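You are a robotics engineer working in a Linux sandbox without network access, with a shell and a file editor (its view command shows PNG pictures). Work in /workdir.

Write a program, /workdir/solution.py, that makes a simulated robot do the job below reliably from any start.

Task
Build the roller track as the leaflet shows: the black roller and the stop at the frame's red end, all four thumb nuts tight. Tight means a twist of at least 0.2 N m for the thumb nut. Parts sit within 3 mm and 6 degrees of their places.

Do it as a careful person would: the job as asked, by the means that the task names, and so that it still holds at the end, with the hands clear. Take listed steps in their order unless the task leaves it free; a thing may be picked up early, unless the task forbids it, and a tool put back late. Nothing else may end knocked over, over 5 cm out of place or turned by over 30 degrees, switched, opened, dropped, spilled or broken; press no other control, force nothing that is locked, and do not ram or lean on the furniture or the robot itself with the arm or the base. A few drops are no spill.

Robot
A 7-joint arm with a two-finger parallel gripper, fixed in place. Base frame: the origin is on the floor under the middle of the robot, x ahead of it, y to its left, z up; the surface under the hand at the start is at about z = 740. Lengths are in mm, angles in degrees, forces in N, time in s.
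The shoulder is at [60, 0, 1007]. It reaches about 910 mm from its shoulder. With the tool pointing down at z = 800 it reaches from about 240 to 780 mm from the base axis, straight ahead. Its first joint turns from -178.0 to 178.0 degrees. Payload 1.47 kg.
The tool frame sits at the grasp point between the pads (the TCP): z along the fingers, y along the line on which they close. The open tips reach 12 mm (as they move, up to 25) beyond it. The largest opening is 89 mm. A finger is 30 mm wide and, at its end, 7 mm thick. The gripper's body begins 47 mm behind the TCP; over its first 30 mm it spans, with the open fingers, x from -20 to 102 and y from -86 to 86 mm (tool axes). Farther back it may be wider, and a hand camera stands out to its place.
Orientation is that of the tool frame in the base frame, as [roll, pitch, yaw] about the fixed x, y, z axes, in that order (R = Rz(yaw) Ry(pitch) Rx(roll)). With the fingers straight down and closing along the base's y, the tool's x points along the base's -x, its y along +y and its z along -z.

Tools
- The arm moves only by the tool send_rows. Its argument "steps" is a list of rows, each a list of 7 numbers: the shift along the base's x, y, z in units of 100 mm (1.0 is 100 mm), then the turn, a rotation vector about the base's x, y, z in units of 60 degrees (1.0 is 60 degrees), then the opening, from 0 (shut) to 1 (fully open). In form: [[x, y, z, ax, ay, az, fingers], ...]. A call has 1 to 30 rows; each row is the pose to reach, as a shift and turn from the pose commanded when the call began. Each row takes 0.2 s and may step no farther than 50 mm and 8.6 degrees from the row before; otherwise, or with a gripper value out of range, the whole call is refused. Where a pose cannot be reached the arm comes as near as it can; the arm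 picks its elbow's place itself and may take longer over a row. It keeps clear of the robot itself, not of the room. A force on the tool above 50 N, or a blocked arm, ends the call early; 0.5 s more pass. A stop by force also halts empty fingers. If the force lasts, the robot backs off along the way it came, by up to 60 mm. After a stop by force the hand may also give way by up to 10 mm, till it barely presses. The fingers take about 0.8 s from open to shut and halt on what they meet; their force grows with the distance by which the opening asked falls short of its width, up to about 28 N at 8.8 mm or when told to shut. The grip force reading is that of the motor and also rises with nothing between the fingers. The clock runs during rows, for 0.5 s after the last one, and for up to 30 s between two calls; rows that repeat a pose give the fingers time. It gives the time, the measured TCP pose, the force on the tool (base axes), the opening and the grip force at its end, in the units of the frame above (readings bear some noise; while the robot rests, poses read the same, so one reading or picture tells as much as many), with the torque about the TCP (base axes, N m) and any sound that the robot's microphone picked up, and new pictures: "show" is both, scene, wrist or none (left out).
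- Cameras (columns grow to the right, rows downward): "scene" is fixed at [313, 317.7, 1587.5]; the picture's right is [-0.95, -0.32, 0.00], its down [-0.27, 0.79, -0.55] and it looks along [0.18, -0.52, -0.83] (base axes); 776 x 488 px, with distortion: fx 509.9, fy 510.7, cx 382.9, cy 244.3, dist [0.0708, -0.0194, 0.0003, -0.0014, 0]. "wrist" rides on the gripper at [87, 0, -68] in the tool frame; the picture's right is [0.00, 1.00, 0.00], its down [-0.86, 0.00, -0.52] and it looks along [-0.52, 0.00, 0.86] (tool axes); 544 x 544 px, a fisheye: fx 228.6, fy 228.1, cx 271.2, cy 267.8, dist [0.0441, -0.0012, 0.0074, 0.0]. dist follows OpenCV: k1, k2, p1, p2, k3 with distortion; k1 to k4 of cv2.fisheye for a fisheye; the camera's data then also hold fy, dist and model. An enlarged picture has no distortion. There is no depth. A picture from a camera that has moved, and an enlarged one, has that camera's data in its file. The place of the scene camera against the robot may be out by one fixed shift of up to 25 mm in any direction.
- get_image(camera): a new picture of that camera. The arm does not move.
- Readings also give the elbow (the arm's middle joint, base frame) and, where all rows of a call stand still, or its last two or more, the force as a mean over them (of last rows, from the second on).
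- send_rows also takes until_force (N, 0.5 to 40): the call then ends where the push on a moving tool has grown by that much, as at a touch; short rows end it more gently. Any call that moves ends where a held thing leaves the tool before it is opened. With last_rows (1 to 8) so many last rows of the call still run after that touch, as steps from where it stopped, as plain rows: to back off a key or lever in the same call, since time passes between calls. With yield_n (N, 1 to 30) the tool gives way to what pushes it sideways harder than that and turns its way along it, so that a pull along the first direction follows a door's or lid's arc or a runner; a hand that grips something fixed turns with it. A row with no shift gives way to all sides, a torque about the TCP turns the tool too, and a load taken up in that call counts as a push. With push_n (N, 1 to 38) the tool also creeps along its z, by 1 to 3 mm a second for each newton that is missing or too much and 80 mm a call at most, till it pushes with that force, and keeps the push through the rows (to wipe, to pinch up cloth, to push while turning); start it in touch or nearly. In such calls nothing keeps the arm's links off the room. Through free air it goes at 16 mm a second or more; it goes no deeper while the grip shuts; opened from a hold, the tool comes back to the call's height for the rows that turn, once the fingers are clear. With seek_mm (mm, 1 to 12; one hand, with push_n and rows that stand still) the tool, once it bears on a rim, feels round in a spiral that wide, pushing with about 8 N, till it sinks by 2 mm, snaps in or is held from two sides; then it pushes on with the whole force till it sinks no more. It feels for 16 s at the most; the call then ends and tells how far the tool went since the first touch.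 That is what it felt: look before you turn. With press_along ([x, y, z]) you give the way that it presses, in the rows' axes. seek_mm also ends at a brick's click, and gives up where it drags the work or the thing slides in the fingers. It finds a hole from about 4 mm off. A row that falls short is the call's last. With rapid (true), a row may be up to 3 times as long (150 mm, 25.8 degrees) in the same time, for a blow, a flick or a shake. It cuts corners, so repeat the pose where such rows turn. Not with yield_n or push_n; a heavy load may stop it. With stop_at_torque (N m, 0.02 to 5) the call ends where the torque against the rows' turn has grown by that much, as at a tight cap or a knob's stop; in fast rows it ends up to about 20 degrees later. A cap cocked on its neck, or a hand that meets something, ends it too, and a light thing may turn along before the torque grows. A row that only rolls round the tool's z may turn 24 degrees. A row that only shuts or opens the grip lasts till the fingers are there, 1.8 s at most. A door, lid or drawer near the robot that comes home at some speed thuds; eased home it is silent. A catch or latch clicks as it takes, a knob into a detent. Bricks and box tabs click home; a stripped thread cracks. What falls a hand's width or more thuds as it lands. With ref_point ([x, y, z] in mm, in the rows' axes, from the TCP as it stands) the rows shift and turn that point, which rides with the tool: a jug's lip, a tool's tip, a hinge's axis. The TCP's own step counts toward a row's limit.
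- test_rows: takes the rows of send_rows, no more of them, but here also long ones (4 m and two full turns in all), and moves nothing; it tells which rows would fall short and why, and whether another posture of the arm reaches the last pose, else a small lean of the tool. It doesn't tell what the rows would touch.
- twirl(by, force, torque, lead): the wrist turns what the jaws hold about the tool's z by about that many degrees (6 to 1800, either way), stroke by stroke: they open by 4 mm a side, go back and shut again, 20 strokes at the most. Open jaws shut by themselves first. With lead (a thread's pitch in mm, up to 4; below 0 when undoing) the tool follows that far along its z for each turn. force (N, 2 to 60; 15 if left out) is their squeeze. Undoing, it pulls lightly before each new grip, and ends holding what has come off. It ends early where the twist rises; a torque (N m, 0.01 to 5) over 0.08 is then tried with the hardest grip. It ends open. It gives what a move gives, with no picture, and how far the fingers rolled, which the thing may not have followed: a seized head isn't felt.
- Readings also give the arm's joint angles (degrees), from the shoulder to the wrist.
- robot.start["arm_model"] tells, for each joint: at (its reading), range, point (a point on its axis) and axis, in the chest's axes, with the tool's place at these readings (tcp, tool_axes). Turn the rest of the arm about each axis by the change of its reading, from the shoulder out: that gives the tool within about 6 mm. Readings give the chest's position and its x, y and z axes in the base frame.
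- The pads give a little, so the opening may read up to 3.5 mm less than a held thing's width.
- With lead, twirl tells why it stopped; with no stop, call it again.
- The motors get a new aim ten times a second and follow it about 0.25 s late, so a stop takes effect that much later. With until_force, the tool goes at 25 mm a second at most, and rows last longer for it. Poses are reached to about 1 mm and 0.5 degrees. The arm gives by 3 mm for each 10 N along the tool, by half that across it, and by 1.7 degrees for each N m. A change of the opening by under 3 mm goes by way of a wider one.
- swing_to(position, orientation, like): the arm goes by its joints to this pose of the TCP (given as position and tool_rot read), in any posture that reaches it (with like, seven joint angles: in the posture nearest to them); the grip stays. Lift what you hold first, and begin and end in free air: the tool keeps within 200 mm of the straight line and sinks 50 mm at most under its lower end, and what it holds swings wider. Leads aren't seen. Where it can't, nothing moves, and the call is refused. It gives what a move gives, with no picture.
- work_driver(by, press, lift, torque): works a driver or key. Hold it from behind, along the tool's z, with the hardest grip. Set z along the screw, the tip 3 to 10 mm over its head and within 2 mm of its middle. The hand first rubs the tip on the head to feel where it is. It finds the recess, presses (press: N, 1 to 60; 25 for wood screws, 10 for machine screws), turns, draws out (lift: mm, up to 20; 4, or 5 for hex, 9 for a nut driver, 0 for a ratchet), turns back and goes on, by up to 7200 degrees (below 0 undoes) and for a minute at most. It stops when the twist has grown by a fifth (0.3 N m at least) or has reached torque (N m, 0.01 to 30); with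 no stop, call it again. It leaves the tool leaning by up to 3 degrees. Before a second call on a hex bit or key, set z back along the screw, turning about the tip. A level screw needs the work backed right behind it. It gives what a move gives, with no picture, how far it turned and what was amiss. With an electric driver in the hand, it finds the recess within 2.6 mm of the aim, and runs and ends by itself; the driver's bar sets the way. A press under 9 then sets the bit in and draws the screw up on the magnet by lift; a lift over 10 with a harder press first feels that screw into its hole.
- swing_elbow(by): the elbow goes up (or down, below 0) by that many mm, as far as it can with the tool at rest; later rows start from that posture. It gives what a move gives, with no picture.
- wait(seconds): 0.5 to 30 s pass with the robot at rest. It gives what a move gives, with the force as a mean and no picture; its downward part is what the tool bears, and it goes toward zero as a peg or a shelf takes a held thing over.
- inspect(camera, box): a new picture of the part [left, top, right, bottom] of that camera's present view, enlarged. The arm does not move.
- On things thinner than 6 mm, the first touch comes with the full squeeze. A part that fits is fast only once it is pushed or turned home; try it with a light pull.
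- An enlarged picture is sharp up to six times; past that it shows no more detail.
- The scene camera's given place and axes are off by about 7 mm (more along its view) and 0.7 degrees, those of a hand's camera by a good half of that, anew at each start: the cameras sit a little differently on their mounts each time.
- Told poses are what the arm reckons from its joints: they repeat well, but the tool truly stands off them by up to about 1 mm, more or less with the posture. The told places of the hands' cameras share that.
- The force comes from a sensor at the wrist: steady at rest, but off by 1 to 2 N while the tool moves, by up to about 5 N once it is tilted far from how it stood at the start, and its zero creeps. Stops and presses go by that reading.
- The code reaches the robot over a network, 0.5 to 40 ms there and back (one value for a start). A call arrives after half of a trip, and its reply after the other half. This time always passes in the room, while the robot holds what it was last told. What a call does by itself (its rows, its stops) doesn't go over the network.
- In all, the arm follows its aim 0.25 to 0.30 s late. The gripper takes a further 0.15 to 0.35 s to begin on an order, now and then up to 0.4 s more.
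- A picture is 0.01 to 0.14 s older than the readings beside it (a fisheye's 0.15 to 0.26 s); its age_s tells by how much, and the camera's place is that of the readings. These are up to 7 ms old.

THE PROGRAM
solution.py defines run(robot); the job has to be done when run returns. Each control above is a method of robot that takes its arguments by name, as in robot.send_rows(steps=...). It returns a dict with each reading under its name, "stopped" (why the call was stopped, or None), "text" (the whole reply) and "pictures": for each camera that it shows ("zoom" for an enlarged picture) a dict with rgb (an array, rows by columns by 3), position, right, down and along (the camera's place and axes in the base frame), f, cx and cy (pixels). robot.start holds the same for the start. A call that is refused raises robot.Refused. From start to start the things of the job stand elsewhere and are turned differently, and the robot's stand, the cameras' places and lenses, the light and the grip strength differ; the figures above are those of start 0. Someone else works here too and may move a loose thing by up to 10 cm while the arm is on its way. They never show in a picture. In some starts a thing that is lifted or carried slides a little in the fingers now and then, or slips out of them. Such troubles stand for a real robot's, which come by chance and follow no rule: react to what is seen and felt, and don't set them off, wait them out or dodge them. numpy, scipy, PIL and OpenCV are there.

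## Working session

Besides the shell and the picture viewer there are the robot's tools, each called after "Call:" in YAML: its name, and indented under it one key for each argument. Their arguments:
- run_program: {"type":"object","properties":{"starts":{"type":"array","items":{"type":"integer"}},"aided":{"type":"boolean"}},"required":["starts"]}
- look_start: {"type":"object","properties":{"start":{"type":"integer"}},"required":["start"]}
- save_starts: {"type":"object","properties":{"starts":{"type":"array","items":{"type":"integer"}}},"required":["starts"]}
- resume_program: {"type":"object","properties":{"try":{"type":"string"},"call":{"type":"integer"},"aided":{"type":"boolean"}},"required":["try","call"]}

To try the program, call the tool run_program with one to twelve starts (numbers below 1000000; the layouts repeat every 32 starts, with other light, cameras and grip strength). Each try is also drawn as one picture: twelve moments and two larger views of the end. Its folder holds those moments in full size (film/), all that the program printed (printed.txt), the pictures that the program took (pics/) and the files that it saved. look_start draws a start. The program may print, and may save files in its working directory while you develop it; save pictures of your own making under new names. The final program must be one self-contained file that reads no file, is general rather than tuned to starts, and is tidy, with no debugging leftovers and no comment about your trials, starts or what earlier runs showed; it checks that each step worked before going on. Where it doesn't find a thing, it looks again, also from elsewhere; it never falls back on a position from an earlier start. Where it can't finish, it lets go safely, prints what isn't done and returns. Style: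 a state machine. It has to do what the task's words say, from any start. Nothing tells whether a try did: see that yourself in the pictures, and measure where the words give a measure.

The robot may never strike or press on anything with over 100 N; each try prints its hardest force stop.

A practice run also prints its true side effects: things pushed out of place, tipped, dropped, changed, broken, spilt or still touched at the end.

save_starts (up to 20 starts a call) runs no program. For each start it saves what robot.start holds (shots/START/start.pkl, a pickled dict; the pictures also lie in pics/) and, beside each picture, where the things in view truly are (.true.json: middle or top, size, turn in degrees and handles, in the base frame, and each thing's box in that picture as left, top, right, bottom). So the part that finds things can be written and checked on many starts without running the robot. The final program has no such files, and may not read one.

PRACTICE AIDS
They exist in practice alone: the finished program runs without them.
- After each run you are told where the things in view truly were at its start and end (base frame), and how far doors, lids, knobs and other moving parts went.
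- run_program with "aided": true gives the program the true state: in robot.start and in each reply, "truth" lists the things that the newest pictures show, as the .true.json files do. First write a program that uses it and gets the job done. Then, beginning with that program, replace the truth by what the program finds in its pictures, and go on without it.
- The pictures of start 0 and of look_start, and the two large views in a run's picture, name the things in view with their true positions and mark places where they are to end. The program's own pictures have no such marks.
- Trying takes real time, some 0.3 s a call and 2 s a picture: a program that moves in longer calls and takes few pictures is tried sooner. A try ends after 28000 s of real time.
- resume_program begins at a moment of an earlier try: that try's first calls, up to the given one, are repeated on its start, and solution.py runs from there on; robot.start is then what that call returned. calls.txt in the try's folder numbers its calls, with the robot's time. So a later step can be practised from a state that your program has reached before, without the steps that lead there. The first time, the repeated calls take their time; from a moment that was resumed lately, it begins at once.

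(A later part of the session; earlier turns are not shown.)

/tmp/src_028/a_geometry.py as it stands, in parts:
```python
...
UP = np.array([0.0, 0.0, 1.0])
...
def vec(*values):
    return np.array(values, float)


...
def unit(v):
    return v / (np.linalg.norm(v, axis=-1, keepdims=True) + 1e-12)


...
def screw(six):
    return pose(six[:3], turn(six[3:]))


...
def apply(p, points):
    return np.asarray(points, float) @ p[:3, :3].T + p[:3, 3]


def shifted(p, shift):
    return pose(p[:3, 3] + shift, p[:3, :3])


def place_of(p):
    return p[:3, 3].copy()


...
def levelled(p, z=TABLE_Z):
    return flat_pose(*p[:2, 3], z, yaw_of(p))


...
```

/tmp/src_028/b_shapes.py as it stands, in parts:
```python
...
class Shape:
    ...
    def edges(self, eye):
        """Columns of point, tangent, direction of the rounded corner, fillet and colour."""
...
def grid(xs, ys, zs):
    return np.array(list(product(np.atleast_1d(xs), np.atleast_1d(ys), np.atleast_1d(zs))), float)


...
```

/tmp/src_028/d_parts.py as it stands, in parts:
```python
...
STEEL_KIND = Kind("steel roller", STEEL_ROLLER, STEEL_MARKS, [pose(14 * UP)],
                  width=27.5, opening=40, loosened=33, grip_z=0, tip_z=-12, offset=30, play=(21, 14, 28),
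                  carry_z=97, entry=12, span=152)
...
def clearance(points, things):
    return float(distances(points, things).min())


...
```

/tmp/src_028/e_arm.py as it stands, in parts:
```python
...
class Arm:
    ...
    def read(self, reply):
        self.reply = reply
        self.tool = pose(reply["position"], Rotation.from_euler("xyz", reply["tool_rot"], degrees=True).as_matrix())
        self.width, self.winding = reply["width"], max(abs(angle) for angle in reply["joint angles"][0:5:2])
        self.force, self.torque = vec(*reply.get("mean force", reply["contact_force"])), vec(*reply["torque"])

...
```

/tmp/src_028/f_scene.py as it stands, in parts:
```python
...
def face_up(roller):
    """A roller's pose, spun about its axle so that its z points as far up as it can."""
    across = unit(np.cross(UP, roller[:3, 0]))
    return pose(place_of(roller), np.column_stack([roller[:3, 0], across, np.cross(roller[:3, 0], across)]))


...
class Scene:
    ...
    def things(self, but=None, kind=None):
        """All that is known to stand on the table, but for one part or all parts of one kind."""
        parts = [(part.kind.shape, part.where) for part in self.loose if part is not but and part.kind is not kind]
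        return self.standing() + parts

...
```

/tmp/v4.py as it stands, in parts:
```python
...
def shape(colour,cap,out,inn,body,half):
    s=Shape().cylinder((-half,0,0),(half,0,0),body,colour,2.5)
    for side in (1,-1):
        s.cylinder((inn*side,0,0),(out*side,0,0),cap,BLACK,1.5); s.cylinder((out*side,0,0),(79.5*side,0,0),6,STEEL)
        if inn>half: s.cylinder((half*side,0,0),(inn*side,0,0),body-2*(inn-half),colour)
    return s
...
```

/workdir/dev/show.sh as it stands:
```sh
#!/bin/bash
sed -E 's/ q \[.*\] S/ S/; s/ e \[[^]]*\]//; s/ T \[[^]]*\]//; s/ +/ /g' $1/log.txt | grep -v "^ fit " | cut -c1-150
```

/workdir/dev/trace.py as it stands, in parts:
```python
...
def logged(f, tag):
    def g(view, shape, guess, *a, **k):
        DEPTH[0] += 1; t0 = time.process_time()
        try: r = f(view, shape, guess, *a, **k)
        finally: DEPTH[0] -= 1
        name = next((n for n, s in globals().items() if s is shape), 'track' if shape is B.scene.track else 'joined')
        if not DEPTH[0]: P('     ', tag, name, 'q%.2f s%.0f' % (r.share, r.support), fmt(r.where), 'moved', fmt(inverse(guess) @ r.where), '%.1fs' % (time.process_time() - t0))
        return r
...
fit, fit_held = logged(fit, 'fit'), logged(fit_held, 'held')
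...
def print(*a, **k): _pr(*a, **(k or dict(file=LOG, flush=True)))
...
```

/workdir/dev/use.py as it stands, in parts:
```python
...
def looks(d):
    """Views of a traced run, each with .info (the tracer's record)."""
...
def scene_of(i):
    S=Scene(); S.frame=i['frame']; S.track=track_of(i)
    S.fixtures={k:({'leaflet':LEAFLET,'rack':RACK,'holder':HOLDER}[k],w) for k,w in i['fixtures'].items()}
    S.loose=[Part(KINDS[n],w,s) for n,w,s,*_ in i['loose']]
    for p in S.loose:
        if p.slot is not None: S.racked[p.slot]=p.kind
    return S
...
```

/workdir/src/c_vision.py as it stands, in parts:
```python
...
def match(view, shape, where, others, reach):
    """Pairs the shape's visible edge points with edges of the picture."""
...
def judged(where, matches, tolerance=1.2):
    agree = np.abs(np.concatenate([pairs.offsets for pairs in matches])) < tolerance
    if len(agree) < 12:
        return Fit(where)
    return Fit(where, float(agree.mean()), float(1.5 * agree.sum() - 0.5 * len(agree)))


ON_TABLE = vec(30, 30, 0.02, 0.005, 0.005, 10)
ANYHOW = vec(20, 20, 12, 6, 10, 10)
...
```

```bash
cd /workdir; for s in 1 2 3 4; do echo "=== $s"; dev/show.sh runs/031_start$s | grep -v "^opt" | awk '/LAID/{p=1} p' | grep -v "n[0-9]* \[" | head -70; done
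```

```text
=== 1
=== 2
LAID (552.8 17.5 754.0 | 0.00 0.00 -176.84)
== hunt | steel roller in slot 1 
 #35 LOOK 8
 parts 0.4s slot0 slot1 slot2 slot5 slot6
 strays 6.3s slot0 slot1 slot2 slot5 slot6 S(553.7 15.2 754.0 | 0.00 0.00 3.07)
 #37 LOOK 9
 parts 3.3s slot0 slot1 slot2 slot5 slot6
 strays 6.5s slot0 slot1 slot2 slot5 slot6 S(553.3 16.8 754.0 | 0.00 -0.00 3.26)
 #39 LOOK 10
 parts 3.2s S(552.9 16.2 753.4 | -0.00 -1.31 3.22) slot0 slot1 slot2 slot5 slot6
== approach | steel roller in slot 1 
 #41 LOOK 11
 parts 3.3s slot0 slot1 slot2 slot5 slot6
 strays 6.6s slot0 slot1 slot2 slot5 slot6 S(553.0 15.9 754.0 | 0.00 0.00 3.61)
== roll_out | steel roller in slot 1 
 #45 t125.8 n9 until_for=3 [553. 19.9 791.8] [ 3.6 0. -0. ] F [-0.3 0.1 0.5] w 0.0 22.4 S419 STOP stopped in row 8: the force on the tool changed by a
 #46 t129.9 n17 push_n=5 [554.8 -6. 790.9] [ 3.6 0.2 -0. ] F [-0.5 -0.8 4.3] w 0.0 23.0 S419 
== hunt | steel roller in slot 1 
 #49 LOOK 12
 parts 0.4s slot0 slot1 slot2 slot5 slot6
 strays 6.3s slot0 slot1 slot2 slot5 slot6 S(555.9 3.0 754.0 | 0.00 0.00 2.49)
 #51 LOOK 13
 parts 3.1s S(554.6 3.0 754.7 | -0.00 -2.14 3.00) slot0 slot1 slot2 slot5 slot6
== approach | steel roller in slot 1 
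 #53 LOOK 14
 parts 3.2s S(554.2 3.4 755.7 | 0.00 0.15 3.22) slot0 slot1 slot2 slot5 slot6
 #55 LOOK 15
 parts 3.1s S(555.1 3.5 755.0 | 0.00 1.87 2.94) slot0 slot1 slot2 slot5 slot6
== take | steel roller in slot 1 
 #57 t169.3 n8 until_for=8 [529.8 0.2 783.3] [ 2.7 27.9 4.4] F [-0.7 -0.2 2. ] w 40.0 0.4 S291 STOP stopped in row 8: the force on the tool changed by
!! SETBACK the fingers met something on the way to the part
Setback at steel roller in slot 1: the fingers met something on the way to the part.
== recover | steel roller in slot 1 
== hunt | steel roller in slot 1 
 #61 LOOK 16
 parts 3.1s S(554.2 3.3 756.5 | -0.00 -0.98 3.13) slot0 slot1 slot2 slot5 slot6
== approach | steel roller in slot 1 
 #63 LOOK 17
 parts 3.2s S(554.3 3.4 754.6 | -0.00 -0.56 3.34) slot0 slot1 slot2 slot5 slot6
== take | steel roller in slot 1 
 #65 t192.2 n8 until_for=8 [554.7 -0.7 781.9] [3.6 0.8 8.2] F [-0.6 -0.6 1. ] w 40.0 0.0 S419 STOP stopped in row 8: the force on the tool changed by 
!! SETBACK the fingers met something on the way to the part
Setback at steel roller in slot 1: the fingers met something on the way to the part.
== recover | steel roller in slot 1 
== hunt | steel roller in slot 1 
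 #69 LOOK 18
 parts 3.3s S(554.7 2.9 754.2 | -0.00 -2.40 3.00) slot0 slot1 slot2 slot5 slot6
== approach | steel roller in slot 1 
 #71 LOOK 19
 parts 3.2s S(554.5 3.6 756.3 | -0.00 -0.44 3.32) slot0 slot1 slot2 slot5 slot6
== take | steel roller in slot 1 
 #73 t214.6 n8 until_for=8 [574.7 1.9 783.8] [3.3 0.3 4.3] F [-0.3 -0.3 0.3] w 40.0 0.1 S439 STOP stopped in row 8: the force on the tool changed by a
!! SETBACK the fingers met something on the way to the part
Setback at steel roller in slot 1: the fingers met something on the way to the part.
== recover | steel roller in slot 1 
== hunt | steel roller in slot 1 
 #77 LOOK 20
 parts 3.1s slot0 slot1 slot2 slot5 slot6
 strays 6.5s slot0 slot1 slot2 slot5 slot6 S(554.1 2.5 754.0 | 0.00 0.00 3.47)
 #79 LOOK 21
 parts 3.2s S(555.6 3.3 756.8 | 0.00 3.67 3.08) slot0 slot1 slot2 slot5 slot6
== approach | steel roller in slot 1 
Traceback (most recent call last):
 File "solution.py", line 1952, in run
 try: B.run()
 ~~~~~^^
 File "solution.py", line 1417, in run
 state = state() if self.setbacks <= MOST_SETBACKS else self.finish()
 ~~~~~^^
 File "solution.py", line 1889, in g
=== 3
LAID (350.3 382.9 754.0 | 0.00 0.00 -178.84)
== hunt | steel roller in slot 1 
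 #35 LOOK 8
 parts 0.2s slot0 slot1 slot2 slot3 slot4 slot5
== approach | steel roller in slot 1 
 #37 LOOK 9
 parts 0.5s slot0 slot1 slot2 slot3 slot5
 strays 3.3s slot0 slot1 slot2 slot3 slot5
== take | steel roller in slot 1 
 #39 t82.7 n8 until_for=8 [ 25.7 378.1 776. ] [177.3 -0.3 -0.1] F [0.2 0.2 0.3] w 40.0 0.0 S304 
== align | steel roller in slot 1 held (0.0 0.0 12.9 | 180.00 0.00 0.00)
 #43 LOOK 10
 held STEEL_ROLLER q0.86 s70 (542.3 511.5 807.8 | -0.30 -0.10 91.23) moved (0.1 -0.4 0.0 | 0.00 0.00 -0.07) 0.1s
== insert | steel roller in slot 1 held (-0.1 0.4 12.9 | 180.00 -0.00 0.07)
 #45 t93.9 n13 yield_n=2 until_for=6.5 [541.6 510.1 793.7] [91.3 -0.2 -0. ] F [0. 0.2 1.1] w 27.7 28.0 S627 STOP stopped in row 13: the force on the t
== release | steel roller in slot 1 held (-0.1 0.4 12.9 | 180.00 -0.00 0.07)
== check | steel roller in slot 1 
 #49 LOOK 11
 #51 LOOK 12
END 99.6
=== 4
LAID (608.9 98.6 754.0 | 0.00 0.00 174.72)
== hunt | steel roller in slot 1 
 #35 LOOK 8
 parts 0.4s slot0 slot1 slot2 slot3 slot5
 strays 6.4s slot0 slot1 slot2 slot3 slot5 S(609.9 94.4 754.0 | 0.00 -0.00 174.65)
 #37 LOOK 9
 parts 3.1s slot0 slot1 slot2 slot3 slot5
 strays 5.7s slot0 slot1 slot2 slot3 slot5 S(608.9 94.1 754.0 | 0.00 0.00 174.63)
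 #39 LOOK 10
 parts 3.2s S(609.6 94.0 756.7 | 0.00 -1.02 174.42) slot0 slot1 slot2 slot3 slot5
== approach | steel roller in slot 1 
 #41 LOOK 11
 parts 3.4s S(609.7 93.7 756.3 | -0.00 0.19 174.90) slot0 slot1 slot2 slot3 slot5
== roll_out | steel roller in slot 1 
 #45 t120.0 n9 until_for=3 [609.4 93.6 792. ] [-5.2 0.2 -0. ] F [0.2 0.1 0.8] w 0.0 22.6 S482 STOP stopped in row 9: the force on the tool changed by 
 #46 t124.2 n17 push_n=5 [612.7 120. 791. ] [-5.1 0.4 0.1] F [1. 0.4 4.1] w 0.0 22.6 S489 
== hunt | steel roller in slot 1 
 #49 LOOK 12
 parts 0.4s slot0 slot1 slot2 slot3 slot5
 strays 6.4s slot0 slot1 slot2 slot3 slot5 S(610.2 108.2 754.0 | 0.00 -0.00 175.09)
 #51 LOOK 13
 parts 3.2s slot0 slot1 slot2 slot3 slot5
 strays 6.3s slot0 slot1 slot2 slot3 slot5 S(620.5 94.4 814.3 | 0.00 -3.84 174.81)
 #53 LOOK 14
 parts 2.8s slot0 slot1 slot2 slot3 slot5
 strays 6.1s slot0 slot1 slot2 slot3 slot5 S(633.4 98.2 822.4 | -0.00 3.98 174.71)
 #55 LOOK 15
 parts 3.0s slot0 slot1 slot2 slot3 slot5
 strays 6.2s slot0 slot1 slot2 slot3 slot5
 #57 LOOK 16
 parts 0.1s slot0 slot1 slot2 slot3 slot5
 strays 2.1s slot0 slot1 slot2 slot3 slot5 S(539.1 -214.3 816.6 | -0.00 0.49 -0.91)
 #59 LOOK 17
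 parts 2.5s slot0 slot1 slot2 slot3 slot5
 strays 5.2s slot0 slot1 slot2 slot3 slot5
 #61 LOOK 18
 parts 0.3s slot0 slot1 slot2 slot3 slot5
 strays 6.0s slot0 slot1 slot2 slot3 slot5
== approach | steel roller in slot 1 
 #63 LOOK 19
 parts 0.4s slot0 slot1 slot2 slot3 slot5
== take | steel roller in slot 1 
 #65 t205.9 n8 until_for=8 [414.1 14.9 776.6] [84.4 -0.1 0.1] F [0.2 0.6 0. ] w 39.9 0.1 S279 
== align | steel roller in slot 1 held (0.0 0.0 12.9 | 180.00 0.00 0.00)
 #69 LOOK 20
 held STEEL_ROLLER q0.89 s74 (544.6 -146.3 806.5 | -0.30 0.01 -0.74) moved (-0.7 -0.0 0.0 | 0.00 0.01 -0.04) 0.1s
== insert | steel roller in slot 1 held (0.7 0.0 12.9 | 180.00 -0.01 0.04)
 #71 t216.5 n13 yield_n=2 until_for=6.5 [ 545.3 -146.3 794. ] [-0.7 0. -0.3] F [-0.4 0.4 0. ] w 27.7 27.6 S432 STOP stopped in row 11: the force on th
== release | steel roller in slot 1 held (0.7 0.0 12.9 | 180.00 -0.01 0.04)
== check | steel roller in slot 1 
 #75 LOOK 21
 #77 LOOK 22
END 221.9
```

```bash
cd /workdir; cat dev/lib2.py | head -60; cat dev/evroll.py | head -40; sed -n '/^def fit(/,/^def fit_lengthwise/p' src/c_vision.py; grep -n "^ANYHOW\|^ON_TABLE" src/*.py
```

```text
import numpy as np, pickle, cv2, time
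from scipy.spatial.transform import Rotation as Rot
S=np.array([60,0,1007.])
def Rof(rpy): return Rot.from_euler('xyz', rpy, degrees=True).as_matrix()
def rv(v): return Rot.from_rotvec(np.radians(v)).as_matrix()
def rvof(R): return np.degrees(Rot.from_matrix(R).as_rotvec())
D0=np.diag([1.,-1,-1])
def down(yaw, tilt=0, side=0):
    return rv([0,0,yaw])@rv([side,-tilt,0])@D0
def split(R):
    z=R[:,2]; a=np.cross([0,0,-1.],z); s=np.linalg.norm(a)
    t=a/s*np.degrees(np.arctan2(s,-z[2])) if s>1e-9 else np.zeros(3)
    x=rv(-t)@R[:,0]; yaw=np.degrees(np.arctan2(x[1],x[0])); t=rv([0,0,-yaw])@t
    return yaw,-t[1],t[0]

def az(p): return np.degrees(np.arctan2(p[1],p[0]-60))
def ax(yaw):
    a=np.radians(yaw); return np.array([np.cos(a),np.sin(a),0]),np.array([-np.sin(a),np.cos(a),0])
def need(p,R):
    z=R[:,2]; c=p-246.8*z-S; a=c@z; return np.hypot(a,np.sqrt(c@c-a*a)-76)
def project0(pic,P):
    d=np.atleast_2d(P)-pic['position']
    x,y,z=d@pic['right'],d@pic['down'],d@pic['along']
    if pic.get('model')=='fisheye':
        r=np.hypot(x,y)+1e-9; t=np.arctan2(r,z); k=pic['dist']
        td=t*(1+k[0]*t**2+k[1]*t**4+k[2]*t**6+k[3]*t**8)
        return np.c_[pic['f']*td*x/r+pic['cx'],pic['fy']*td*y/r+pic['cy']]
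    return np.c_[pic['f']*x/z+pic['cx'],pic.get('fy',pic['f'])*y/z+pic['cy']]
class Bot:
    def __init__(s,robot):
        s.r=robot; s.last=robot.start; s.open=1.0; s.log=[]; s.T={}; s.note(robot.start); s.cp,s.cR=s.p,s.R; s.t0=time.time()
    def note(s,r):
        for t in r.get('truth') or []:
            L=s.T.setdefault(t['name'],[])
            if not any(np.linalg.norm(np.subtract(t['centre'],u['centre']))<3 for u in L): L.append(t)
    @property
    def p(s): return np.array(s.last['position'])
    @property
    def R(s): return Rof(s.last['tool_rot'])
    def say(s,tag=''):
        l=s.last
        print(file=LOG,*[tag,'t',l['time'],'rt %.0f'%(time.time()-s.t0),l['position'],l['tool_rot'],'e',np.round(s.p-s.cp,1),np.round(rvof(s.R@s.cR.T),1),'F',l['contact_force'],'T',l['torque'],'w',l['width'],l['grip_force'],'q',np.round(l['joint angles']).astype(int),l['stopped'] or ''],flush=True)
    def path(s,poses,**kw):
        while poses:
            part,poses=poses[:30],poses[30:]
            rows=[];prev=np.zeros(3)
            for p,R in part:
                w=rvof(R@s.cR.T); n=np.linalg.norm(w)
                if n>1 and np.linalg.norm(w-w/n*360-prev)<np.linalg.norm(w-prev): w=w-w/n*360
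                prev=w; rows.append([float(a) for a in (*((p-s.cp)/100),*(w/60),s.open)])
            s.last=s.r.send_rows(steps=rows,**kw); s.note(s.last)
            if s.last['stopped']: s.cp,s.cR=s.p,s.R; break
            s.cp,s.cR=part[-1]
        return s.last
    def line(s,p=None,R=None,op=None,step=45,astep=7.5,hold=0,**kw):
        p=s.cp if p is None else np.array(p,float); R=s.cR if R is None else R
        if op is not None: s.open=op
        d=p-s.cp; w=rvof(R@s.cR.T)
        n=int(max(1,np.ceil(np.linalg.norm(d)/step),np.ceil(np.linalg.norm(w)/astep)))
        P=[(s.cp+d*k/n,rv(w*k/n)@s.cR) for k in range(1,n+1)]
# evroll.py [held|seat|rack|stray]: roller vision on stored looks
exec(open('/workdir/dev/use.py').read())
runs=sorted(os.path.basename(d) for p in ('020','021') for d in glob.glob(f'/workdir/runs/{p}_start*'))
what=sys.argv[1]; part=int(sys.argv[2]) if len(sys.argv)>2 else None
if part is not None: runs=runs[part::2]
rng=np.random.default_rng(1)
for r in runs:
    V=looks(r); out=[]; t0=time.time()
    for k,v in enumerate(V):
        i=v.info
        if 'steel' not in i['step'] or (r=='021_start27' and k>24): continue
        st=step_of(i); S=scene_of(i)
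        if what=='held' and i['state']=='align':
            f=fit_held(v,STEEL_KIND,v.tool@i['held'],S.standing()) if 'others' in fit_held.__code__.co_varnames else fit_held(v,STEEL_ROLLER,v.tool@i['held'],STEEL_KIND.play)
            d=six(inverse(v.tool@i['held'])@f.where); out.append('%.2f(%.1f %.1f %.1f)'%(f.share,d[0],d[2],d[4]))
        if what=='pert' and i['state']=='align' and k%2:
            true=fit(v,STEEL_ROLLER,v.tool@i['held'],(7,.3,2,.05,1,.1),(),(5,3,2)).where
            p=vec(rng.uniform(-8,8),0,rng.uniform(-1,8),0,rng.uniform(-25,25),0); g=true@screw(p)
            f=fit_held(v,STEEL_KIND,g,S.standing()) if 'others' in fit_held.__code__.co_varnames else fit_held(v,STEEL_ROLLER,g,STEEL_KIND.play)
            d=six(inverse(true)@f.where); out.append('%.2f'%f.share+('' if norm(d)<3 else '!(%.0f %.0f %.0f)'%(d[0],d[2],d[4])))
        if what=='seat' and i['state']=='check':
            fr=S.see_frame(v,[(STEEL_ROLLER,S.frame@st.seat)]); sl=np.degrees(12/152)
            fs=[fit(v,STEEL_ROLLER,fr@st.seat@screw((0,0,z,0,a,0)),(2,0.3,0.05,0.1,0.05,0.2),[(S.track,fr)],(5,3,2)) for z,a in [(0,0),(6,sl),(6,-sl),(12,0)]]
            out.append('%.2f/%.2f'%(fs[0].share,max(f.share for f in fs[1:])))
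        if what=='rack' and i['state']=='approach':
            S.see_rack(v,place_of(v.tool),290); rack=S.fixtures['rack'][1]
            ps=[p for p in S.loose if p.slot is not None and gap(p.where,v.tool)[0]<190]
            for p in ps: p.where=rack@RACK_PLACES[p.slot]
            out+=['%.2f'%min(fit(v,p.kind.shape,p.where,(2,1,0.5,0.01,0.3,0.5),S.things(p),(4,2)).share for p in ps)] if ps else []
    print(r[2:],'%.0fs'%(time.time()-t0),*out,flush=True)
def fit(views, shape, guess, spread, others=(), reaches=(12, 6, 3, 2), attitude=np.eye(4)):
    """The pose near a guess at which a shape's edges meet those of one or several pictures.

    The spread tells how far it may shift and turn about the guess's axes, in which it has the given attitude."""
    def moved(six):
        return guess @ screw(six) @ attitude

    def residuals(six):
        return np.concatenate([misfit(view, moved(six), pairs) for view, pairs in zip(views, matches)])

    views, value = np.atleast_1d(views), np.zeros(6)
    for reach in reaches:
        matches = [match(view, shape, moved(value), others, reach) for view in views]
        if sum(len(pairs.points) for pairs in matches) < 10:
            return Fit(guess @ attitude)
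        value = solve(residuals, value, spread, max(0.8, reach / 3))
    return judged(moved(value), [match(view, shape, moved(value), others, 3) for view in views])


def fit_lengthwise(view, shape, guess, spread, others):
src/c_vision.py:220:ON_TABLE = vec(30, 30, 0.02, 0.005, 0.005, 10)
src/c_vision.py:221:ANYHOW = vec(20, 20, 12, 6, 10, 10)
```

```bash
cd /workdir; cat src/c_vision.py
```

```text
# --------------------------------------------------------------------------------------
# Pictures: colours, and fitting a shape's edges to what a camera saw.
# --------------------------------------------------------------------------------------
TABLE_COLOUR = vec(0.40, 0.55, 0.45)


def ramp(values, low, high):
    return np.clip((values - low) / (high - low), 0, 1).astype(np.float32)


def table_colour(rgb):
    """The colour of the green table top in a picture, or None where little of it shows."""
    pixels = rgb[::3, ::3].reshape(-1, 3).astype(float) + 1
    pixels = pixels[(pixels.min(1) > 25) & (pixels.max(1) < 245)]
    tint = np.log(pixels[:, [0, 2]] / pixels[:, [1]])
    green = (tint.sum(1) < -0.25) & (tint[:, 0] < 0.0) & (tint[:, 1] < 0.12) & (tint[:, 1] > -0.65)
    if green.sum() < 600:
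        return None
    centre = np.median(tint[green], 0)
    for _ in range(3):
        green = np.linalg.norm(tint - centre, axis=1) < 0.1
        if green.sum() < 300:
            return None
        centre = np.median(tint[green], 0)
    return np.exp(vec(centre[0], 0, centre[1])) * np.percentile(pixels[green, 1], 70)


class View:
    """A picture with its camera. Colours are scaled so that the table has its usual colour."""

    def __init__(self, picture, table, mount, tool, width):
        self.picture, self.tool, self.width = picture, tool, width
        axes = np.column_stack([picture["right"], picture["down"], picture["along"]])
        self.told = pose(picture["position"], Rotation.from_matrix(axes).as_matrix())
        self.set_mount(mount)
        self.rgb = (picture["rgb"] * (TABLE_COLOUR / table)).astype(np.float32)
        self.scores = {}

    def set_mount(self, mount):
        self.camera, self.free = self.told @ screw(mount), None

    def refer_to(self, where):
        """Takes a thing's own axes for those of the room from now on."""
        self.camera, self.tool = inverse(where) @ self.camera, inverse(where) @ self.tool

    def project(self, points, camera=None):
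        pic = self.picture
        x, y, z = np.moveaxis(apply(inverse(self.camera if camera is None else camera), points), -1, 0)
        off = np.hypot(x, y) + 1e-9
        angle = np.minimum(np.arctan2(off, z), 1.6)
        scale = angle * np.polyval([*pic["dist"][::-1], 1], angle ** 2) / off
        return np.stack([pic["f"] * x * scale + pic["cx"], pic["fy"] * y * scale + pic["cy"]], -1)

    def shows(self, pixels):
        """Whether pixels lie within the lens's circle and clear of the hand."""
        if self.free is None:
            free = np.zeros(self.rgb.shape[:2], np.uint8)
            cv2.circle(free, (int(self.picture["cx"]), int(self.picture["cy"])), len(free) // 2 - 9, 1, -1)
            for low, high, *_ in hand_shape(self.width).boxes:
                outline = self.project(apply(self.tool, grid(*np.linspace(low, high, 5).T)))
                cv2.fillConvexPoly(free, cv2.convexHull(np.round(outline).astype(np.int32)), 0)
            free[:4], free[-4:], free[:, :4], free[:, -4:] = 0, 0, 0, 0
            self.free = free.astype(np.float32)
        return self.sample(self.free, pixels) > 0.9

    def score(self, colour):
        """How much each pixel looks like a colour, from 0 to 1."""
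        if colour not in self.scores:
            smooth = cv2.GaussianBlur(self.rgb, (0, 0), 0.6)
            r, g, b = np.moveaxis(np.log(smooth + 0.03), -1, 0)
            light = smooth.mean(-1)
            glare = 1 + 2.2 * ramp(light, 0.55, 0.95)
            green = ramp(g - r, 0.08, 0.2) * ramp(g - b, 0.0, 0.1)
            warm = ramp(r - g, -0.15, 0.0) * ramp(r - g, 0.9, 0.6) * ramp(g - b, 1.1, 0.8)
            grey = ramp(np.abs(r - b), 0.6, 0.2) * ramp(light, 0.15, 0.35) * (1 - green)
            self.scores[colour] = {
                NOTHING: lambda: green,
                ANYTHING: lambda: 1 - green,
                BLUE: lambda: ramp(b - np.maximum(r, g), 0.0, 0.2) * ramp(b - r, 0.1, 0.35),
                RED: lambda: ramp(r - g, 0.35, 0.8),
                YELLOW: lambda: ramp((g - b) * glare, 0.45, 0.95) * ramp(r - g, 0.7, 0.45) * ramp(r - g, -0.1, 0.03),
                BRASS: lambda: ramp(g - b, 0.3, 0.6) * ramp(r - g, -0.2, -0.05),
                WOOD: lambda: warm * ramp(r - b, 0.2, 0.45),
                PALE: lambda: warm * ramp((r - b) * glare, 0.2, 0.45) * ramp(light, 0.12, 0.55),
                PAPER: lambda: ramp(light, 0.35, 0.5) * ramp(np.hypot(r - g, g - b), 0.3, 0.2),
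                GREY: lambda: grey,
                TINTED: lambda: ramp(np.hypot(r - g + 0.09, b - g + 0.07), 0.06, 0.14),
                STEEL: lambda: grey,
                BLACK: lambda: ramp(light, 0.42, 0.24) * ramp(np.hypot(r - g, g - b), 0.33, 0.15),
            }[colour]()
        return self.scores[colour]

    def sample(self, image, pixels):
        spots = np.atleast_3d(pixels[None] if pixels.ndim == 2 else pixels).astype(np.float32)
        values = cv2.remap(image, spots[..., 0], spots[..., 1], cv2.INTER_LINEAR, borderMode=cv2.BORDER_REPLICATE)
        return values[0] if pixels.ndim == 2 else values


def cast(things, eye, targets):
    """Depth and colour of what is seen first from the eye toward each target."""
    rays = unit(targets - eye)
    depth, colour = np.full(len(rays), np.inf), np.full(len(rays), NOTHING)
    for shape, where in things:
        near, own = shape.cast(apply(inverse(where), eye), rays @ where[:3, :3])
        colour = np.where(near < depth, own, colour)
        depth = np.minimum(near, depth)
    return depth, colour


def visible_edges(view, shape, where, others=()):
    """Edge points of a shape (in its own frame) at which its colour ends, their normals in the picture, colours."""
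    eye = place_of(view.camera)
    points, tangents, corners, fillets, colours = shape.edges(apply(inverse(where), eye))
    keep = view.shows(view.project(apply(where, points)))
    if not keep.any():
        return points[keep], np.zeros((0, 2)), colours[keep]
    points, tangents, corners, fillets, colours = (a[keep] for a in (points, tangents, corners, fillets, colours))
    world, along = apply(where, points), tangents @ where[:3, :3].T
    distance = np.linalg.norm(world - eye, axis=1)
    across = np.cross(along, unit(world - eye))
    steep = np.linalg.norm(across, axis=1) > 0.25
    across = unit(across)
    pixel = (distance / 230)[:, None]
    things = [(shape, where), *others]
    probes = np.concatenate([world + across * pixel * k for k in (-2.5, -0.3, 0.3, 2.5)])
    depth, seen = (a.reshape(4, -1) for a in cast(things, eye, probes))
    own = seen == colours
    outward = (own[0] & own[1] & ~own[2] & ~own[3]).astype(int) - (own[3] & own[2] & ~own[1] & ~own[0])
    keep = steep & (outward != 0) & (depth[1:3].min(0) > distance - 5)
    keep &= view.shows(view.project(probes)).reshape(4, -1).all(0) & ((colours != STEEL) | (seen != BLACK).all(0))
    across = across * outward[:, None]
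    local = across @ where[:3, :3]
    rounded = (local * corners).sum(1) > 0.9
    points = points + (fillets * rounded)[:, None] * (local - corners)
    world = apply(where, points)
    here = view.project(world)
    normals = unit(view.project(world + along * 0.1) - here)[:, ::-1] * (1, -1)
    normals *= np.sign((normals * (view.project(world + across * 0.1) - here)).sum(1))[:, None]
    return points[keep], normals[keep], colours[keep]


def find_edges(view, pixels, normals, colours, reach):
    """Searches along each normal for where its colour ends; gives the offsets, NaN where none is seen."""
    offsets = np.arange(-reach - 3, reach + 3.1, 0.5)
    lines = pixels[:, None] + offsets[:, None] * normals[:, None]
    kernel = vec(1, 1, 1, 1, 0.5, 0, -0.5, -1, -1, -1, -1)[None] / 4.5
    drop = np.zeros(lines.shape[:2], np.float32)
    for colour in np.unique(colours):
        by_contrast = colour in (STEEL, HOLE)
        profile = view.sample(view.rgb if by_contrast else view.score(colour), lines[colours == colour])
        step = cv2.filter2D(profile, -1, kernel, borderType=cv2.BORDER_REPLICATE)
        drop[colours == colour] = ramp(np.linalg.norm(step, axis=2), 0.03, 0.15) if by_contrast else step
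    steel = colours == STEEL
    if steel.any():
        tinted = view.sample(view.score(TINTED), lines[steel])
        drop[steel] *= np.roll(cv2.blur(tinted, (5, 1)), -4, 1) * (1 - 0.7 * np.roll(cv2.blur(tinted, (5, 1)), 6, 1))
    best = np.argmax(drop * (np.abs(offsets) <= reach) * (1 - 0.3 * np.abs(offsets) / reach), 1)
    strength, found = drop[np.arange(len(best)), best], offsets[best]
    near = np.arange(-2.5, 2.6, 0.5)
    for _ in range(2):
        rgb = view.sample(view.rgb, pixels[:, None] + (found[:, None] + near)[..., None] * normals[:, None])
        contrast = rgb[:, :2].mean(1) - rgb[:, -2:].mean(1)
        slope = np.maximum(((rgb[:, :-1] - rgb[:, 1:]) * contrast[:, None]).sum(-1), 0) ** 2 + 1e-12
        found = found + (slope * (near[:-1] + 0.25)).sum(1) / slope.sum(1)
    found[steel] -= np.clip(found[steel], -1.5, 0)
    return np.where(strength > 0.25, found, np.nan)


def solve(residuals, start, spread, tolerance):
    """Robust least squares near a start value, with a weak pull toward zero of the given spread."""
    value, pull = np.array(start, float), np.diag(0.25 / np.asarray(spread, float) ** 2)
    base = residuals(value)
    slopes = np.column_stack([(residuals(value + step) - base) / 0.01 for step in 0.01 * np.eye(len(value))])
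    change = np.zeros(len(value))
    for limit in tolerance * vec(4, 2, 1, 1, 1, 1):
        weighted = slopes.T / (1 + ((base + slopes @ change) / limit) ** 2) ** 2
        change = -np.linalg.solve(weighted @ slopes + pull, weighted @ base + pull @ value)
    return value + change


@dataclass
class Pairs:
    points: np.ndarray      # on a shape's edges
    normals: np.ndarray     # of these edges in the picture
    targets: np.ndarray     # the pixels at which the picture shows them
    offsets: np.ndarray     # how far off these are, also for the points that have none (NaN)


def match(view, shape, where, others, reach):
    """Pairs the shape's visible edge points with edges of the picture."""
    points, normals, colours = visible_edges(view, shape, where, others)
    if not len(points):
        return Pairs(points, normals, np.zeros((0, 2)), np.zeros(0))
    pixels = view.project(apply(where, points))
    offsets = find_edges(view, pixels, normals, colours, reach)
    found = np.isfinite(offsets)
    return Pairs(points[found], normals[found], (pixels + offsets[:, None] * normals)[found], offsets)


def misfit(view, where, pairs, camera=None):
    return ((view.project(apply(where, pairs.points), camera) - pairs.targets) * pairs.normals).sum(1)


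@dataclass
class Fit:
    where: np.ndarray
    share: float = 0.0      # of the shape's visible edge points, those that the picture bears out
    support: float = 0.0    # their number, less half of the others


def judged(where, matches, tolerance=1.2):
    agree = np.abs(np.concatenate([pairs.offsets for pairs in matches])) < tolerance
    if len(agree) < 12:
        return Fit(where)
    return Fit(where, float(agree.mean()), float(1.5 * agree.sum() - 0.5 * len(agree)))


ON_TABLE = vec(30, 30, 0.02, 0.005, 0.005, 10)
ANYHOW = vec(20, 20, 12, 6, 10, 10)


def fit(views, shape, guess, spread, others=(), reaches=(12, 6, 3, 2), attitude=np.eye(4)):
    """The pose near a guess at which a shape's edges meet those of one or several pictures.

    The spread tells how far it may shift and turn about the guess's axes, in which it has the given attitude."""
    def moved(six):
        return guess @ screw(six) @ attitude

    def residuals(six):
        return np.concatenate([misfit(view, moved(six), pairs) for view, pairs in zip(views, matches)])

    views, value = np.atleast_1d(views), np.zeros(6)
    for reach in reaches:
        matches = [match(view, shape, moved(value), others, reach) for view in views]
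        if sum(len(pairs.points) for pairs in matches) < 10:
            return Fit(guess @ attitude)
        value = solve(residuals, value, spread, max(0.8, reach / 3))
    return judged(moved(value), [match(view, shape, moved(value), others, 3) for view in views])


def fit_lengthwise(view, shape, guess, spread, others):
    """Tries a long thing all along its own x, where only its ends and holes tell the right place."""
    places = [guess @ pose((x, 0, 0)) for x in sorted(range(-100, 101, 4), key=abs)]
    tries = [judged(where, [match(view, shape, where, others, 4)], 5) for where in places]
    return fit(view, shape, max(tries, key=lambda found: found.support).where, spread, others, (5, 3, 2))


def fit_held(view, shape, guess, play):
    """Fits a part between the pads, where it can only slide along its x and z and pivot about its y."""
    spread = vec(play[0] / 3, 0.3, play[1] / 3, 0.05, play[2] / 3, 0.1)
    best = Fit(guess)
    for x, z, pitch in sorted(grid(*(7 * np.arange(-(most // 7), most // 7 + 1) for most in play)), key=norm):
        attempt = fit(view, shape, guess @ screw((x, 0, z, 0, pitch, 0)), spread, (), (10, 5, 3, 2))
        if abs((inverse(view.tool) @ attempt.where)[1, 3]) < 2:
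            best = max(best, attempt, key=lambda found: found.share)
        if best.share > (0.7 if gap(best.where, guess)[0] < 3 else 0.9):
            break
    unmoved = fit(view, shape, guess, spread * (1, 1, 0.003, 1, 0.003, 1), (), (6, 3, 2))
    return unmoved if unmoved.share > best.share - 0.04 else best


def calibrate(views, frame):
    """The hand camera's offset on its mount and the frame's pose, from several views of the frame."""
    def moved(nine):
        return frame @ flat_pose(*nine[6:8], 0, nine[8])

    def residuals(nine):
        return np.concatenate([misfit(view, moved(nine), pairs, view.told @ screw(nine[:6]))
                               for view, pairs in zip(views, matches)])

    value = np.zeros(9)
    for reach in (20, 12, 6, 3, 2, 2):
        for view in views:
            view.set_mount(value[:6])
        matches = [match(view, FRAME, moved(value), (), reach) for view in views]
        value = solve(residuals, value, (4, 4, 6, 0.6, 0.6, 0.6, 20, 20, 5), max(0.8, reach / 3))
    return value[:6], judged(moved(value), matches)


def search(view, marks, centre, span, yaws, known=(), lift=0.0):
    """Flat poses near a point at which marks inside a thing show its colour and marks round it don't; best first.

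    Where the hand or a known thing hides the view, or accounts for the colour, the picture tells nothing."""
    colour, inside, outside = marks
    points, cell, eye = np.concatenate([inside, outside]), 4.0, place_of(view.camera)
    weights = np.r_[np.full(len(inside), 1 / len(inside)), np.full(len(outside), -1 / len(outside))]
    half, margin = int(span / cell), int(np.hypot(points[:, 0], points[:, 1]).max() / cell) + 1
    axis, size = cell * np.arange(-half - margin, half + margin + 1), 2 * half + 1
    maps = {}
    for z in np.unique(points[:, 2]):
        plane = np.dstack(np.broadcast_arrays(centre[0] + axis[:, None], centre[1] + axis, TABLE_Z + lift + z))
        pixels = view.project(plane)
        values = view.sample(view.score(colour), pixels)
        likely = values > 0.3
        depth, expected = cast(known, eye, plane[likely])
        hidden = depth < (np.inf if colour == ANYTHING else np.linalg.norm(plane[likely] - eye, axis=1))
        values[likely] = np.where(hidden | (expected == colour) | (expected == PAPER), 0.3, values[likely])
        maps[z] = np.where(view.shows(pixels), values, np.float32(0.3))
    scores = np.zeros((len(yaws), size, size), np.float32)
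    for score, yaw in zip(scores, yaws):
        cells = np.round(points @ turn((0, 0, yaw))[:2].T / cell).astype(int) + margin
        for (i, j), z, weight in zip(cells, points[:, 2], weights):
            score += np.float32(weight) * maps[z][i:i + size, j:j + size]
    best, found = scores.max(0), []
    while len(found) < 8 and best.max() > 0.25:
        i, j = np.unravel_index(np.argmax(best), best.shape)
        x, y = centre[0] + axis[margin + i], centre[1] + axis[margin + j]
        found.append((flat_pose(x, y, TABLE_Z + lift, yaws[np.argmax(scores[:, i, j])]), float(best[i, j])))
        best[max(i - 5, 0):i + 6, max(j - 5, 0):j + 6] = 0
    return found
```

```bash
cd /workdir; cat dev/use.py; cat > /tmp/t9.py <<'EOF'
exec(open('/workdir/dev/use.py').read())
def fm(w): return '(%.1f %.1f %.1f | %.1f %.1f)' % (*place_of(w), *Rotation.from_matrix(w[:3, :3]).as_euler('xyz', degrees=True)[1:])
for r,pairs in (('031_start4',((8,9),(12,13))),('031_start2',((8,9),(10,11),(19,20))),('030_start4',((9,10),))):
    V=looks(r)
    for a,b in pairs:
        i=V[b].info; S=scene_of(i)
        part=[p for p in S.loose if p.slot is None and p.kind is STEEL_KIND][0]
        known=S.things(part); shape=part.kind.shape
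        print(r,a,b,'prior',fm(part.where))
        ray = unit(place_of(part.where) - place_of(V[a].camera))
        for depth,slant in product((0,-15,15),(0,)):
            st=shifted(part.where, depth*ray)@screw((0,0,0,0,slant,0))
            f=fit([V[a],V[b]],shape,st,ANYHOW,known,(12,8,5,3,2)); w=face_up(f.where)
            j=judged(w,[match(V[b],shape,w,known,3)])
            core = apply(w, grid(30 * vec(-1, 0, 1), 0, 0)); edges = apply(w, shape.edges(300 * UP)[0])
            print('   ',depth,fm(w),'q%.2f s%.0f'%(f.share,f.support),'second %.2f'%j.share,'core %.1f edges %.1f'%(clearance(core,known),clearance(edges,known)))
        f=fit([V[a],V[b]],shape,levelled(part.where),ON_TABLE,known,(12,8,5,3,2)); w=f.where; j=judged(w,[match(V[b],shape,w,known,3)])
        print('    table',fm(w),'q%.2f s%.0f'%(f.share,f.support),'second %.2f'%j.share)
        f=fit([V[b]],shape,part.where,ON_TABLE,known,(12,8,5,3,2)); w=f.where
        print('    alone',fm(w),'q%.2f s%.0f'%(f.share,f.support))
EOF
python3 /tmp/t9.py
```

```text
import glob,pickle,sys,time,os
from PIL import Image
for _f in sorted(glob.glob('/workdir/src/*.py')): exec(compile(open(_f).read(),_f,'exec'))
np.set_printoptions(precision=2,suppress=True,linewidth=200)
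def load(d):
    L=pickle.load(open(f'/workdir/runs/{d}/log.pkl','rb'))
    T=None
    if isinstance(L,tuple): L,T=L
    V=[]; tc=None
    for l in L:
        c=table_colour(l[1]['rgb']); tc=c if c is not None else tc
        v=View(l[1],tc,np.zeros(6),pose(l[2],l[3]),l[5] if len(l)>5 else 89); v.tag=l[0]; v.truth=l[4]; V.append(v)
    return V,T
def draw(view,things,others=(),scale=2,im=None,crop=None):
    if im is None: im=cv2.resize(view.picture['rgb'],None,fx=scale,fy=scale,interpolation=cv2.INTER_CUBIC)
    for shape,where in things:
        P,N,C=visible_edges(view,shape,where,others)
        if not len(P): continue
        px=view.project(apply(where,P)); o=find_edges(view,px,N,C,3)
        for p,x in zip(px,o):
            c=(0,255,0) if abs(x)<0.6 else (255,255,0) if abs(x)<1.2 else (255,0,0) if np.isfinite(x) else (255,0,255)
            cv2.circle(im,tuple(np.round(((p+.5)*scale-.5)*16).astype(int).tolist()),16,c,-1,cv2.LINE_AA,4)
    return im
def tile(ims,cols,out='/workdir/v/a.png'):
    h=max(i.shape[0] for i in ims);w=max(i.shape[1] for i in ims)
    M=np.zeros((-(-len(ims)//cols)*h,cols*w,3),np.uint8)
    for k,i in enumerate(ims):
        if i.dtype!=np.uint8: i=np.clip(i*255,0,255).astype(np.uint8)
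        if i.ndim==2: i=np.dstack([i]*3)
        M[k//cols*h:k//cols*h+i.shape[0],k%cols*w:k%cols*w+i.shape[1]]=i
    Image.fromarray(M).save(out)
def rect(view,W,xr,yr,res=0.25,grid=10):
    xs=np.arange(xr[0],xr[1],res); ys=np.arange(yr[1],yr[0],-res)
    X,Y=np.meshgrid(xs,ys)
    uv=view.project(apply(W,np.dstack([X,Y,0*X]))).astype(np.float32)
    im=cv2.remap(view.picture['rgb'],uv[...,0],uv[...,1],cv2.INTER_CUBIC).copy()
    if grid:
        for x in np.arange(np.ceil(xr[0]/grid)*grid,xr[1],grid):
            u=int(round((x-xr[0])/res)); im[::4,min(u,im.shape[1]-1)]=(255,0,255); cv2.putText(im,'%g'%x,(u+1,10),0,.35,(255,255,0))
        for y in np.arange(np.ceil(yr[0]/grid)*grid,yr[1],grid):
            v=int(round((yr[1]-y)/res)); im[min(v,im.shape[0]-1),::4]=(255,0,255); cv2.putText(im,'%g'%y,(1,v-1),0,.35,(255,255,0))
    return im
def tpose(t,z=740,dyaw=0): return flat_pose(*t['centre'][:2],z,t['yaw']+dyaw)
import json
def looks(d):
    """Views of a traced run, each with .info (the tracer's record)."""
    L=pickle.load(open(f'/workdir/runs/{d}/looks.pkl','rb')); V=[]
    files=[f for f in sorted(glob.glob(f'/workdir/runs/{d}/pics/*_wrist.png'),key=lambda f:int(os.path.basename(f).split('_')[0])) if not f.endswith('/000_wrist.png')]
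    byn={int(os.path.basename(f).split('_')[0]):f for f in files}
    for k,l in enumerate(L):
        f=files[k] if len(files)>=len(L) else None
        if f is None: break
        p=json.load(open(f[:-3]+'json')); p['rgb']=np.array(Image.open(f).convert('RGB'))
        v=View(p,l['table'],l['mount'],l['tool'],l['width']); v.info=l; v.file=f; V.append(v)
    return V
def near(truth,name,p):
    c=[t for t in truth or [] if name in t['name']]
    return min(c,key=lambda t:norm(np.subtract(t['centre'],p))) if c else None
def far_of(F): return np.sign(F[:3,1]@(place_of(F)-SHOULDER))
def step_of(i): return next(s for s in leaflet_steps(far_of(i['frame'])) if s.name==i['step'])
def track_of(i):
    t=FRAME
    for s,d in zip(leaflet_steps(far_of(i['frame'])),i['done']):
        if d: t=t.joined(s.kind.shape,shifted(s.seat,-6*UP) if s.kind is NUT_KIND else s.seat,s.kind is RAIL_KIND)
    return t
def six(w): return np.r_[place_of(w),rotvec_of(w[:3,:3])]
KINDS={k.name:k for k in (STEEL_KIND,BLACK_KIND,STOP_KIND,RAIL_KIND,NUT_KIND)}
TNAME={'steel roller':'steel roller','black roller':'brake','stop':'end stop','rail':'guide rail','thumb nut':'thumb nut'}
CENTRE={'rail':(0,17,10),'stop':(0,0,27),'thumb nut':(0,0,15)}
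def scene_of(i):
    S=Scene(); S.frame=i['frame']; S.track=track_of(i)
    S.fixtures={k:({'leaflet':LEAFLET,'rack':RACK,'holder':HOLDER}[k],w) for k,w in i['fixtures'].items()}
    S.loose=[Part(KINDS[n],w,s) for n,w,s,*_ in i['loose']]
    for p in S.loose:
        if p.slot is not None: S.racked[p.slot]=p.kind
    return S
def versus(i,kind,w):
    c=apply(w,CENTRE.get(kind.name,(0,0,0))); t=near(i['truth'],TNAME[kind.name],c)
    return 'none' if t is None else '%s yaw%.0f/%d tilt%.0f/%d'%(((c-t['centre'])@turn((0,0,yaw_of(w)))).round(1),yaw_of(w),t['yaw'],np.degrees(np.arccos(min(1,w[2,2]))),t['tilt'])
031_start4 8 9 prior (609.9 94.4 754.0 | -0.0 174.7)
    0 (608.6 94.3 758.1 | 3.5 174.7) q0.85 s66 second 0.85 core 11.2 edges -2.8
    -15 (627.2 94.2 705.5 | -11.2 174.8) q0.44 s26 second 0.27 core -40.3 edges -60.8
    15 (609.6 93.9 754.3 | 4.6 174.7) q0.88 s67 second 0.87 core 10.8 edges -4.8
    table (611.1 93.4 740.0 | -0.0 174.6) q0.87 s54 second 0.91
    alone (608.9 94.1 754.0 | 0.0 174.7) q0.92 s32
031_start4 12 13 prior (610.2 108.2 754.0 | -0.0 175.1)
    0 (609.4 109.0 748.5 | 0.4 174.9) q0.73 s78 second 0.63 core 8.2 edges -6.0
    -15 (609.5 109.1 749.1 | -0.1 174.8) q0.77 s85 second 0.71 core 9.1 edges -4.9
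    15 (607.9 108.7 745.1 | 0.0 174.7) q0.70 s72 second 0.49 core 5.1 edges -9.0
    table (608.5 109.3 740.0 | 0.0 174.6) q0.74 s81 second 0.56
    alone (610.4 108.2 754.0 | -0.0 174.6) q0.59 s26
031_start2 8 9 prior (553.7 15.2 754.0 | 0.0 3.1)
    0 (553.8 13.5 743.8 | 0.8 2.9) q0.66 s64 second 0.51 core 3.3 edges -11.1
    -15 (555.2 13.7 744.7 | 1.7 2.7) q0.65 s62 second 0.51 core 3.8 edges -11.2
    15 (552.4 13.7 739.5 | 0.6 2.9) q0.68 s70 second 0.44 core -0.8 edges -15.2
    table (552.5 13.8 740.0 | 0.0 3.1) q0.68 s70 second 0.47
    alone (555.2 15.5 754.0 | 0.0 3.3) q0.51 s18
031_start2 10 11 prior (552.9 16.2 753.4 | -1.3 3.2)
    0 (553.1 15.9 753.1 | 1.0 3.6) q0.80 s117 second 0.69 core 12.6 edges -2.0
    -15 (553.2 15.4 754.4 | 0.4 3.3) q0.77 s110 second 0.64 core 14.2 edges -0.0
    15 (553.2 16.0 751.8 | -0.1 3.5) q0.81 s122 second 0.71 core 11.8 edges -2.2
    table (552.1 15.4 740.0 | 0.0 3.7) q0.69 s92 second 0.69
    alone (553.4 15.2 753.4 | -1.3 3.5) q0.67 s51
031_start2 19 20 prior (554.5 3.6 756.3 | -0.4 3.3)
    0 (554.2 3.4 754.4 | -0.3 3.3) q0.86 s137 second 0.87 core 14.3 edges 0.1
    -15 (554.4 2.9 755.7 | -0.2 3.3) q0.84 s132 second 0.83 core 15.6 edges 1.5
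    15 (554.0 3.1 752.5 | -0.5 3.4) q0.88 s143 second 0.88 core 12.2 edges -2.1
    table (552.9 1.9 740.0 | 0.0 2.5) q0.60 s68 second 0.50
    alone (554.4 3.2 756.3 | -0.4 3.4) q0.84 s54
030_start4 9 10 prior (340.5 22.1 754.4 | -0.5 83.2)
    0 (337.5 22.3 752.8 | 1.1 85.1) q0.61 s85 second 0.77 core 12.2 edges -2.5
    -15 (337.9 22.3 753.4 | 1.1 84.8) q0.61 s85 second 0.79 core 12.9 edges -1.8
    15 (337.6 22.3 752.7 | 1.1 85.1) q0.60 s80 second 0.76 core 12.2 edges -2.5
    table (337.0 20.8 740.0 | 0.0 84.6) q0.54 s51 second 0.79
    alone (337.7 22.5 754.5 | -0.5 84.4) q0.80 s74
```

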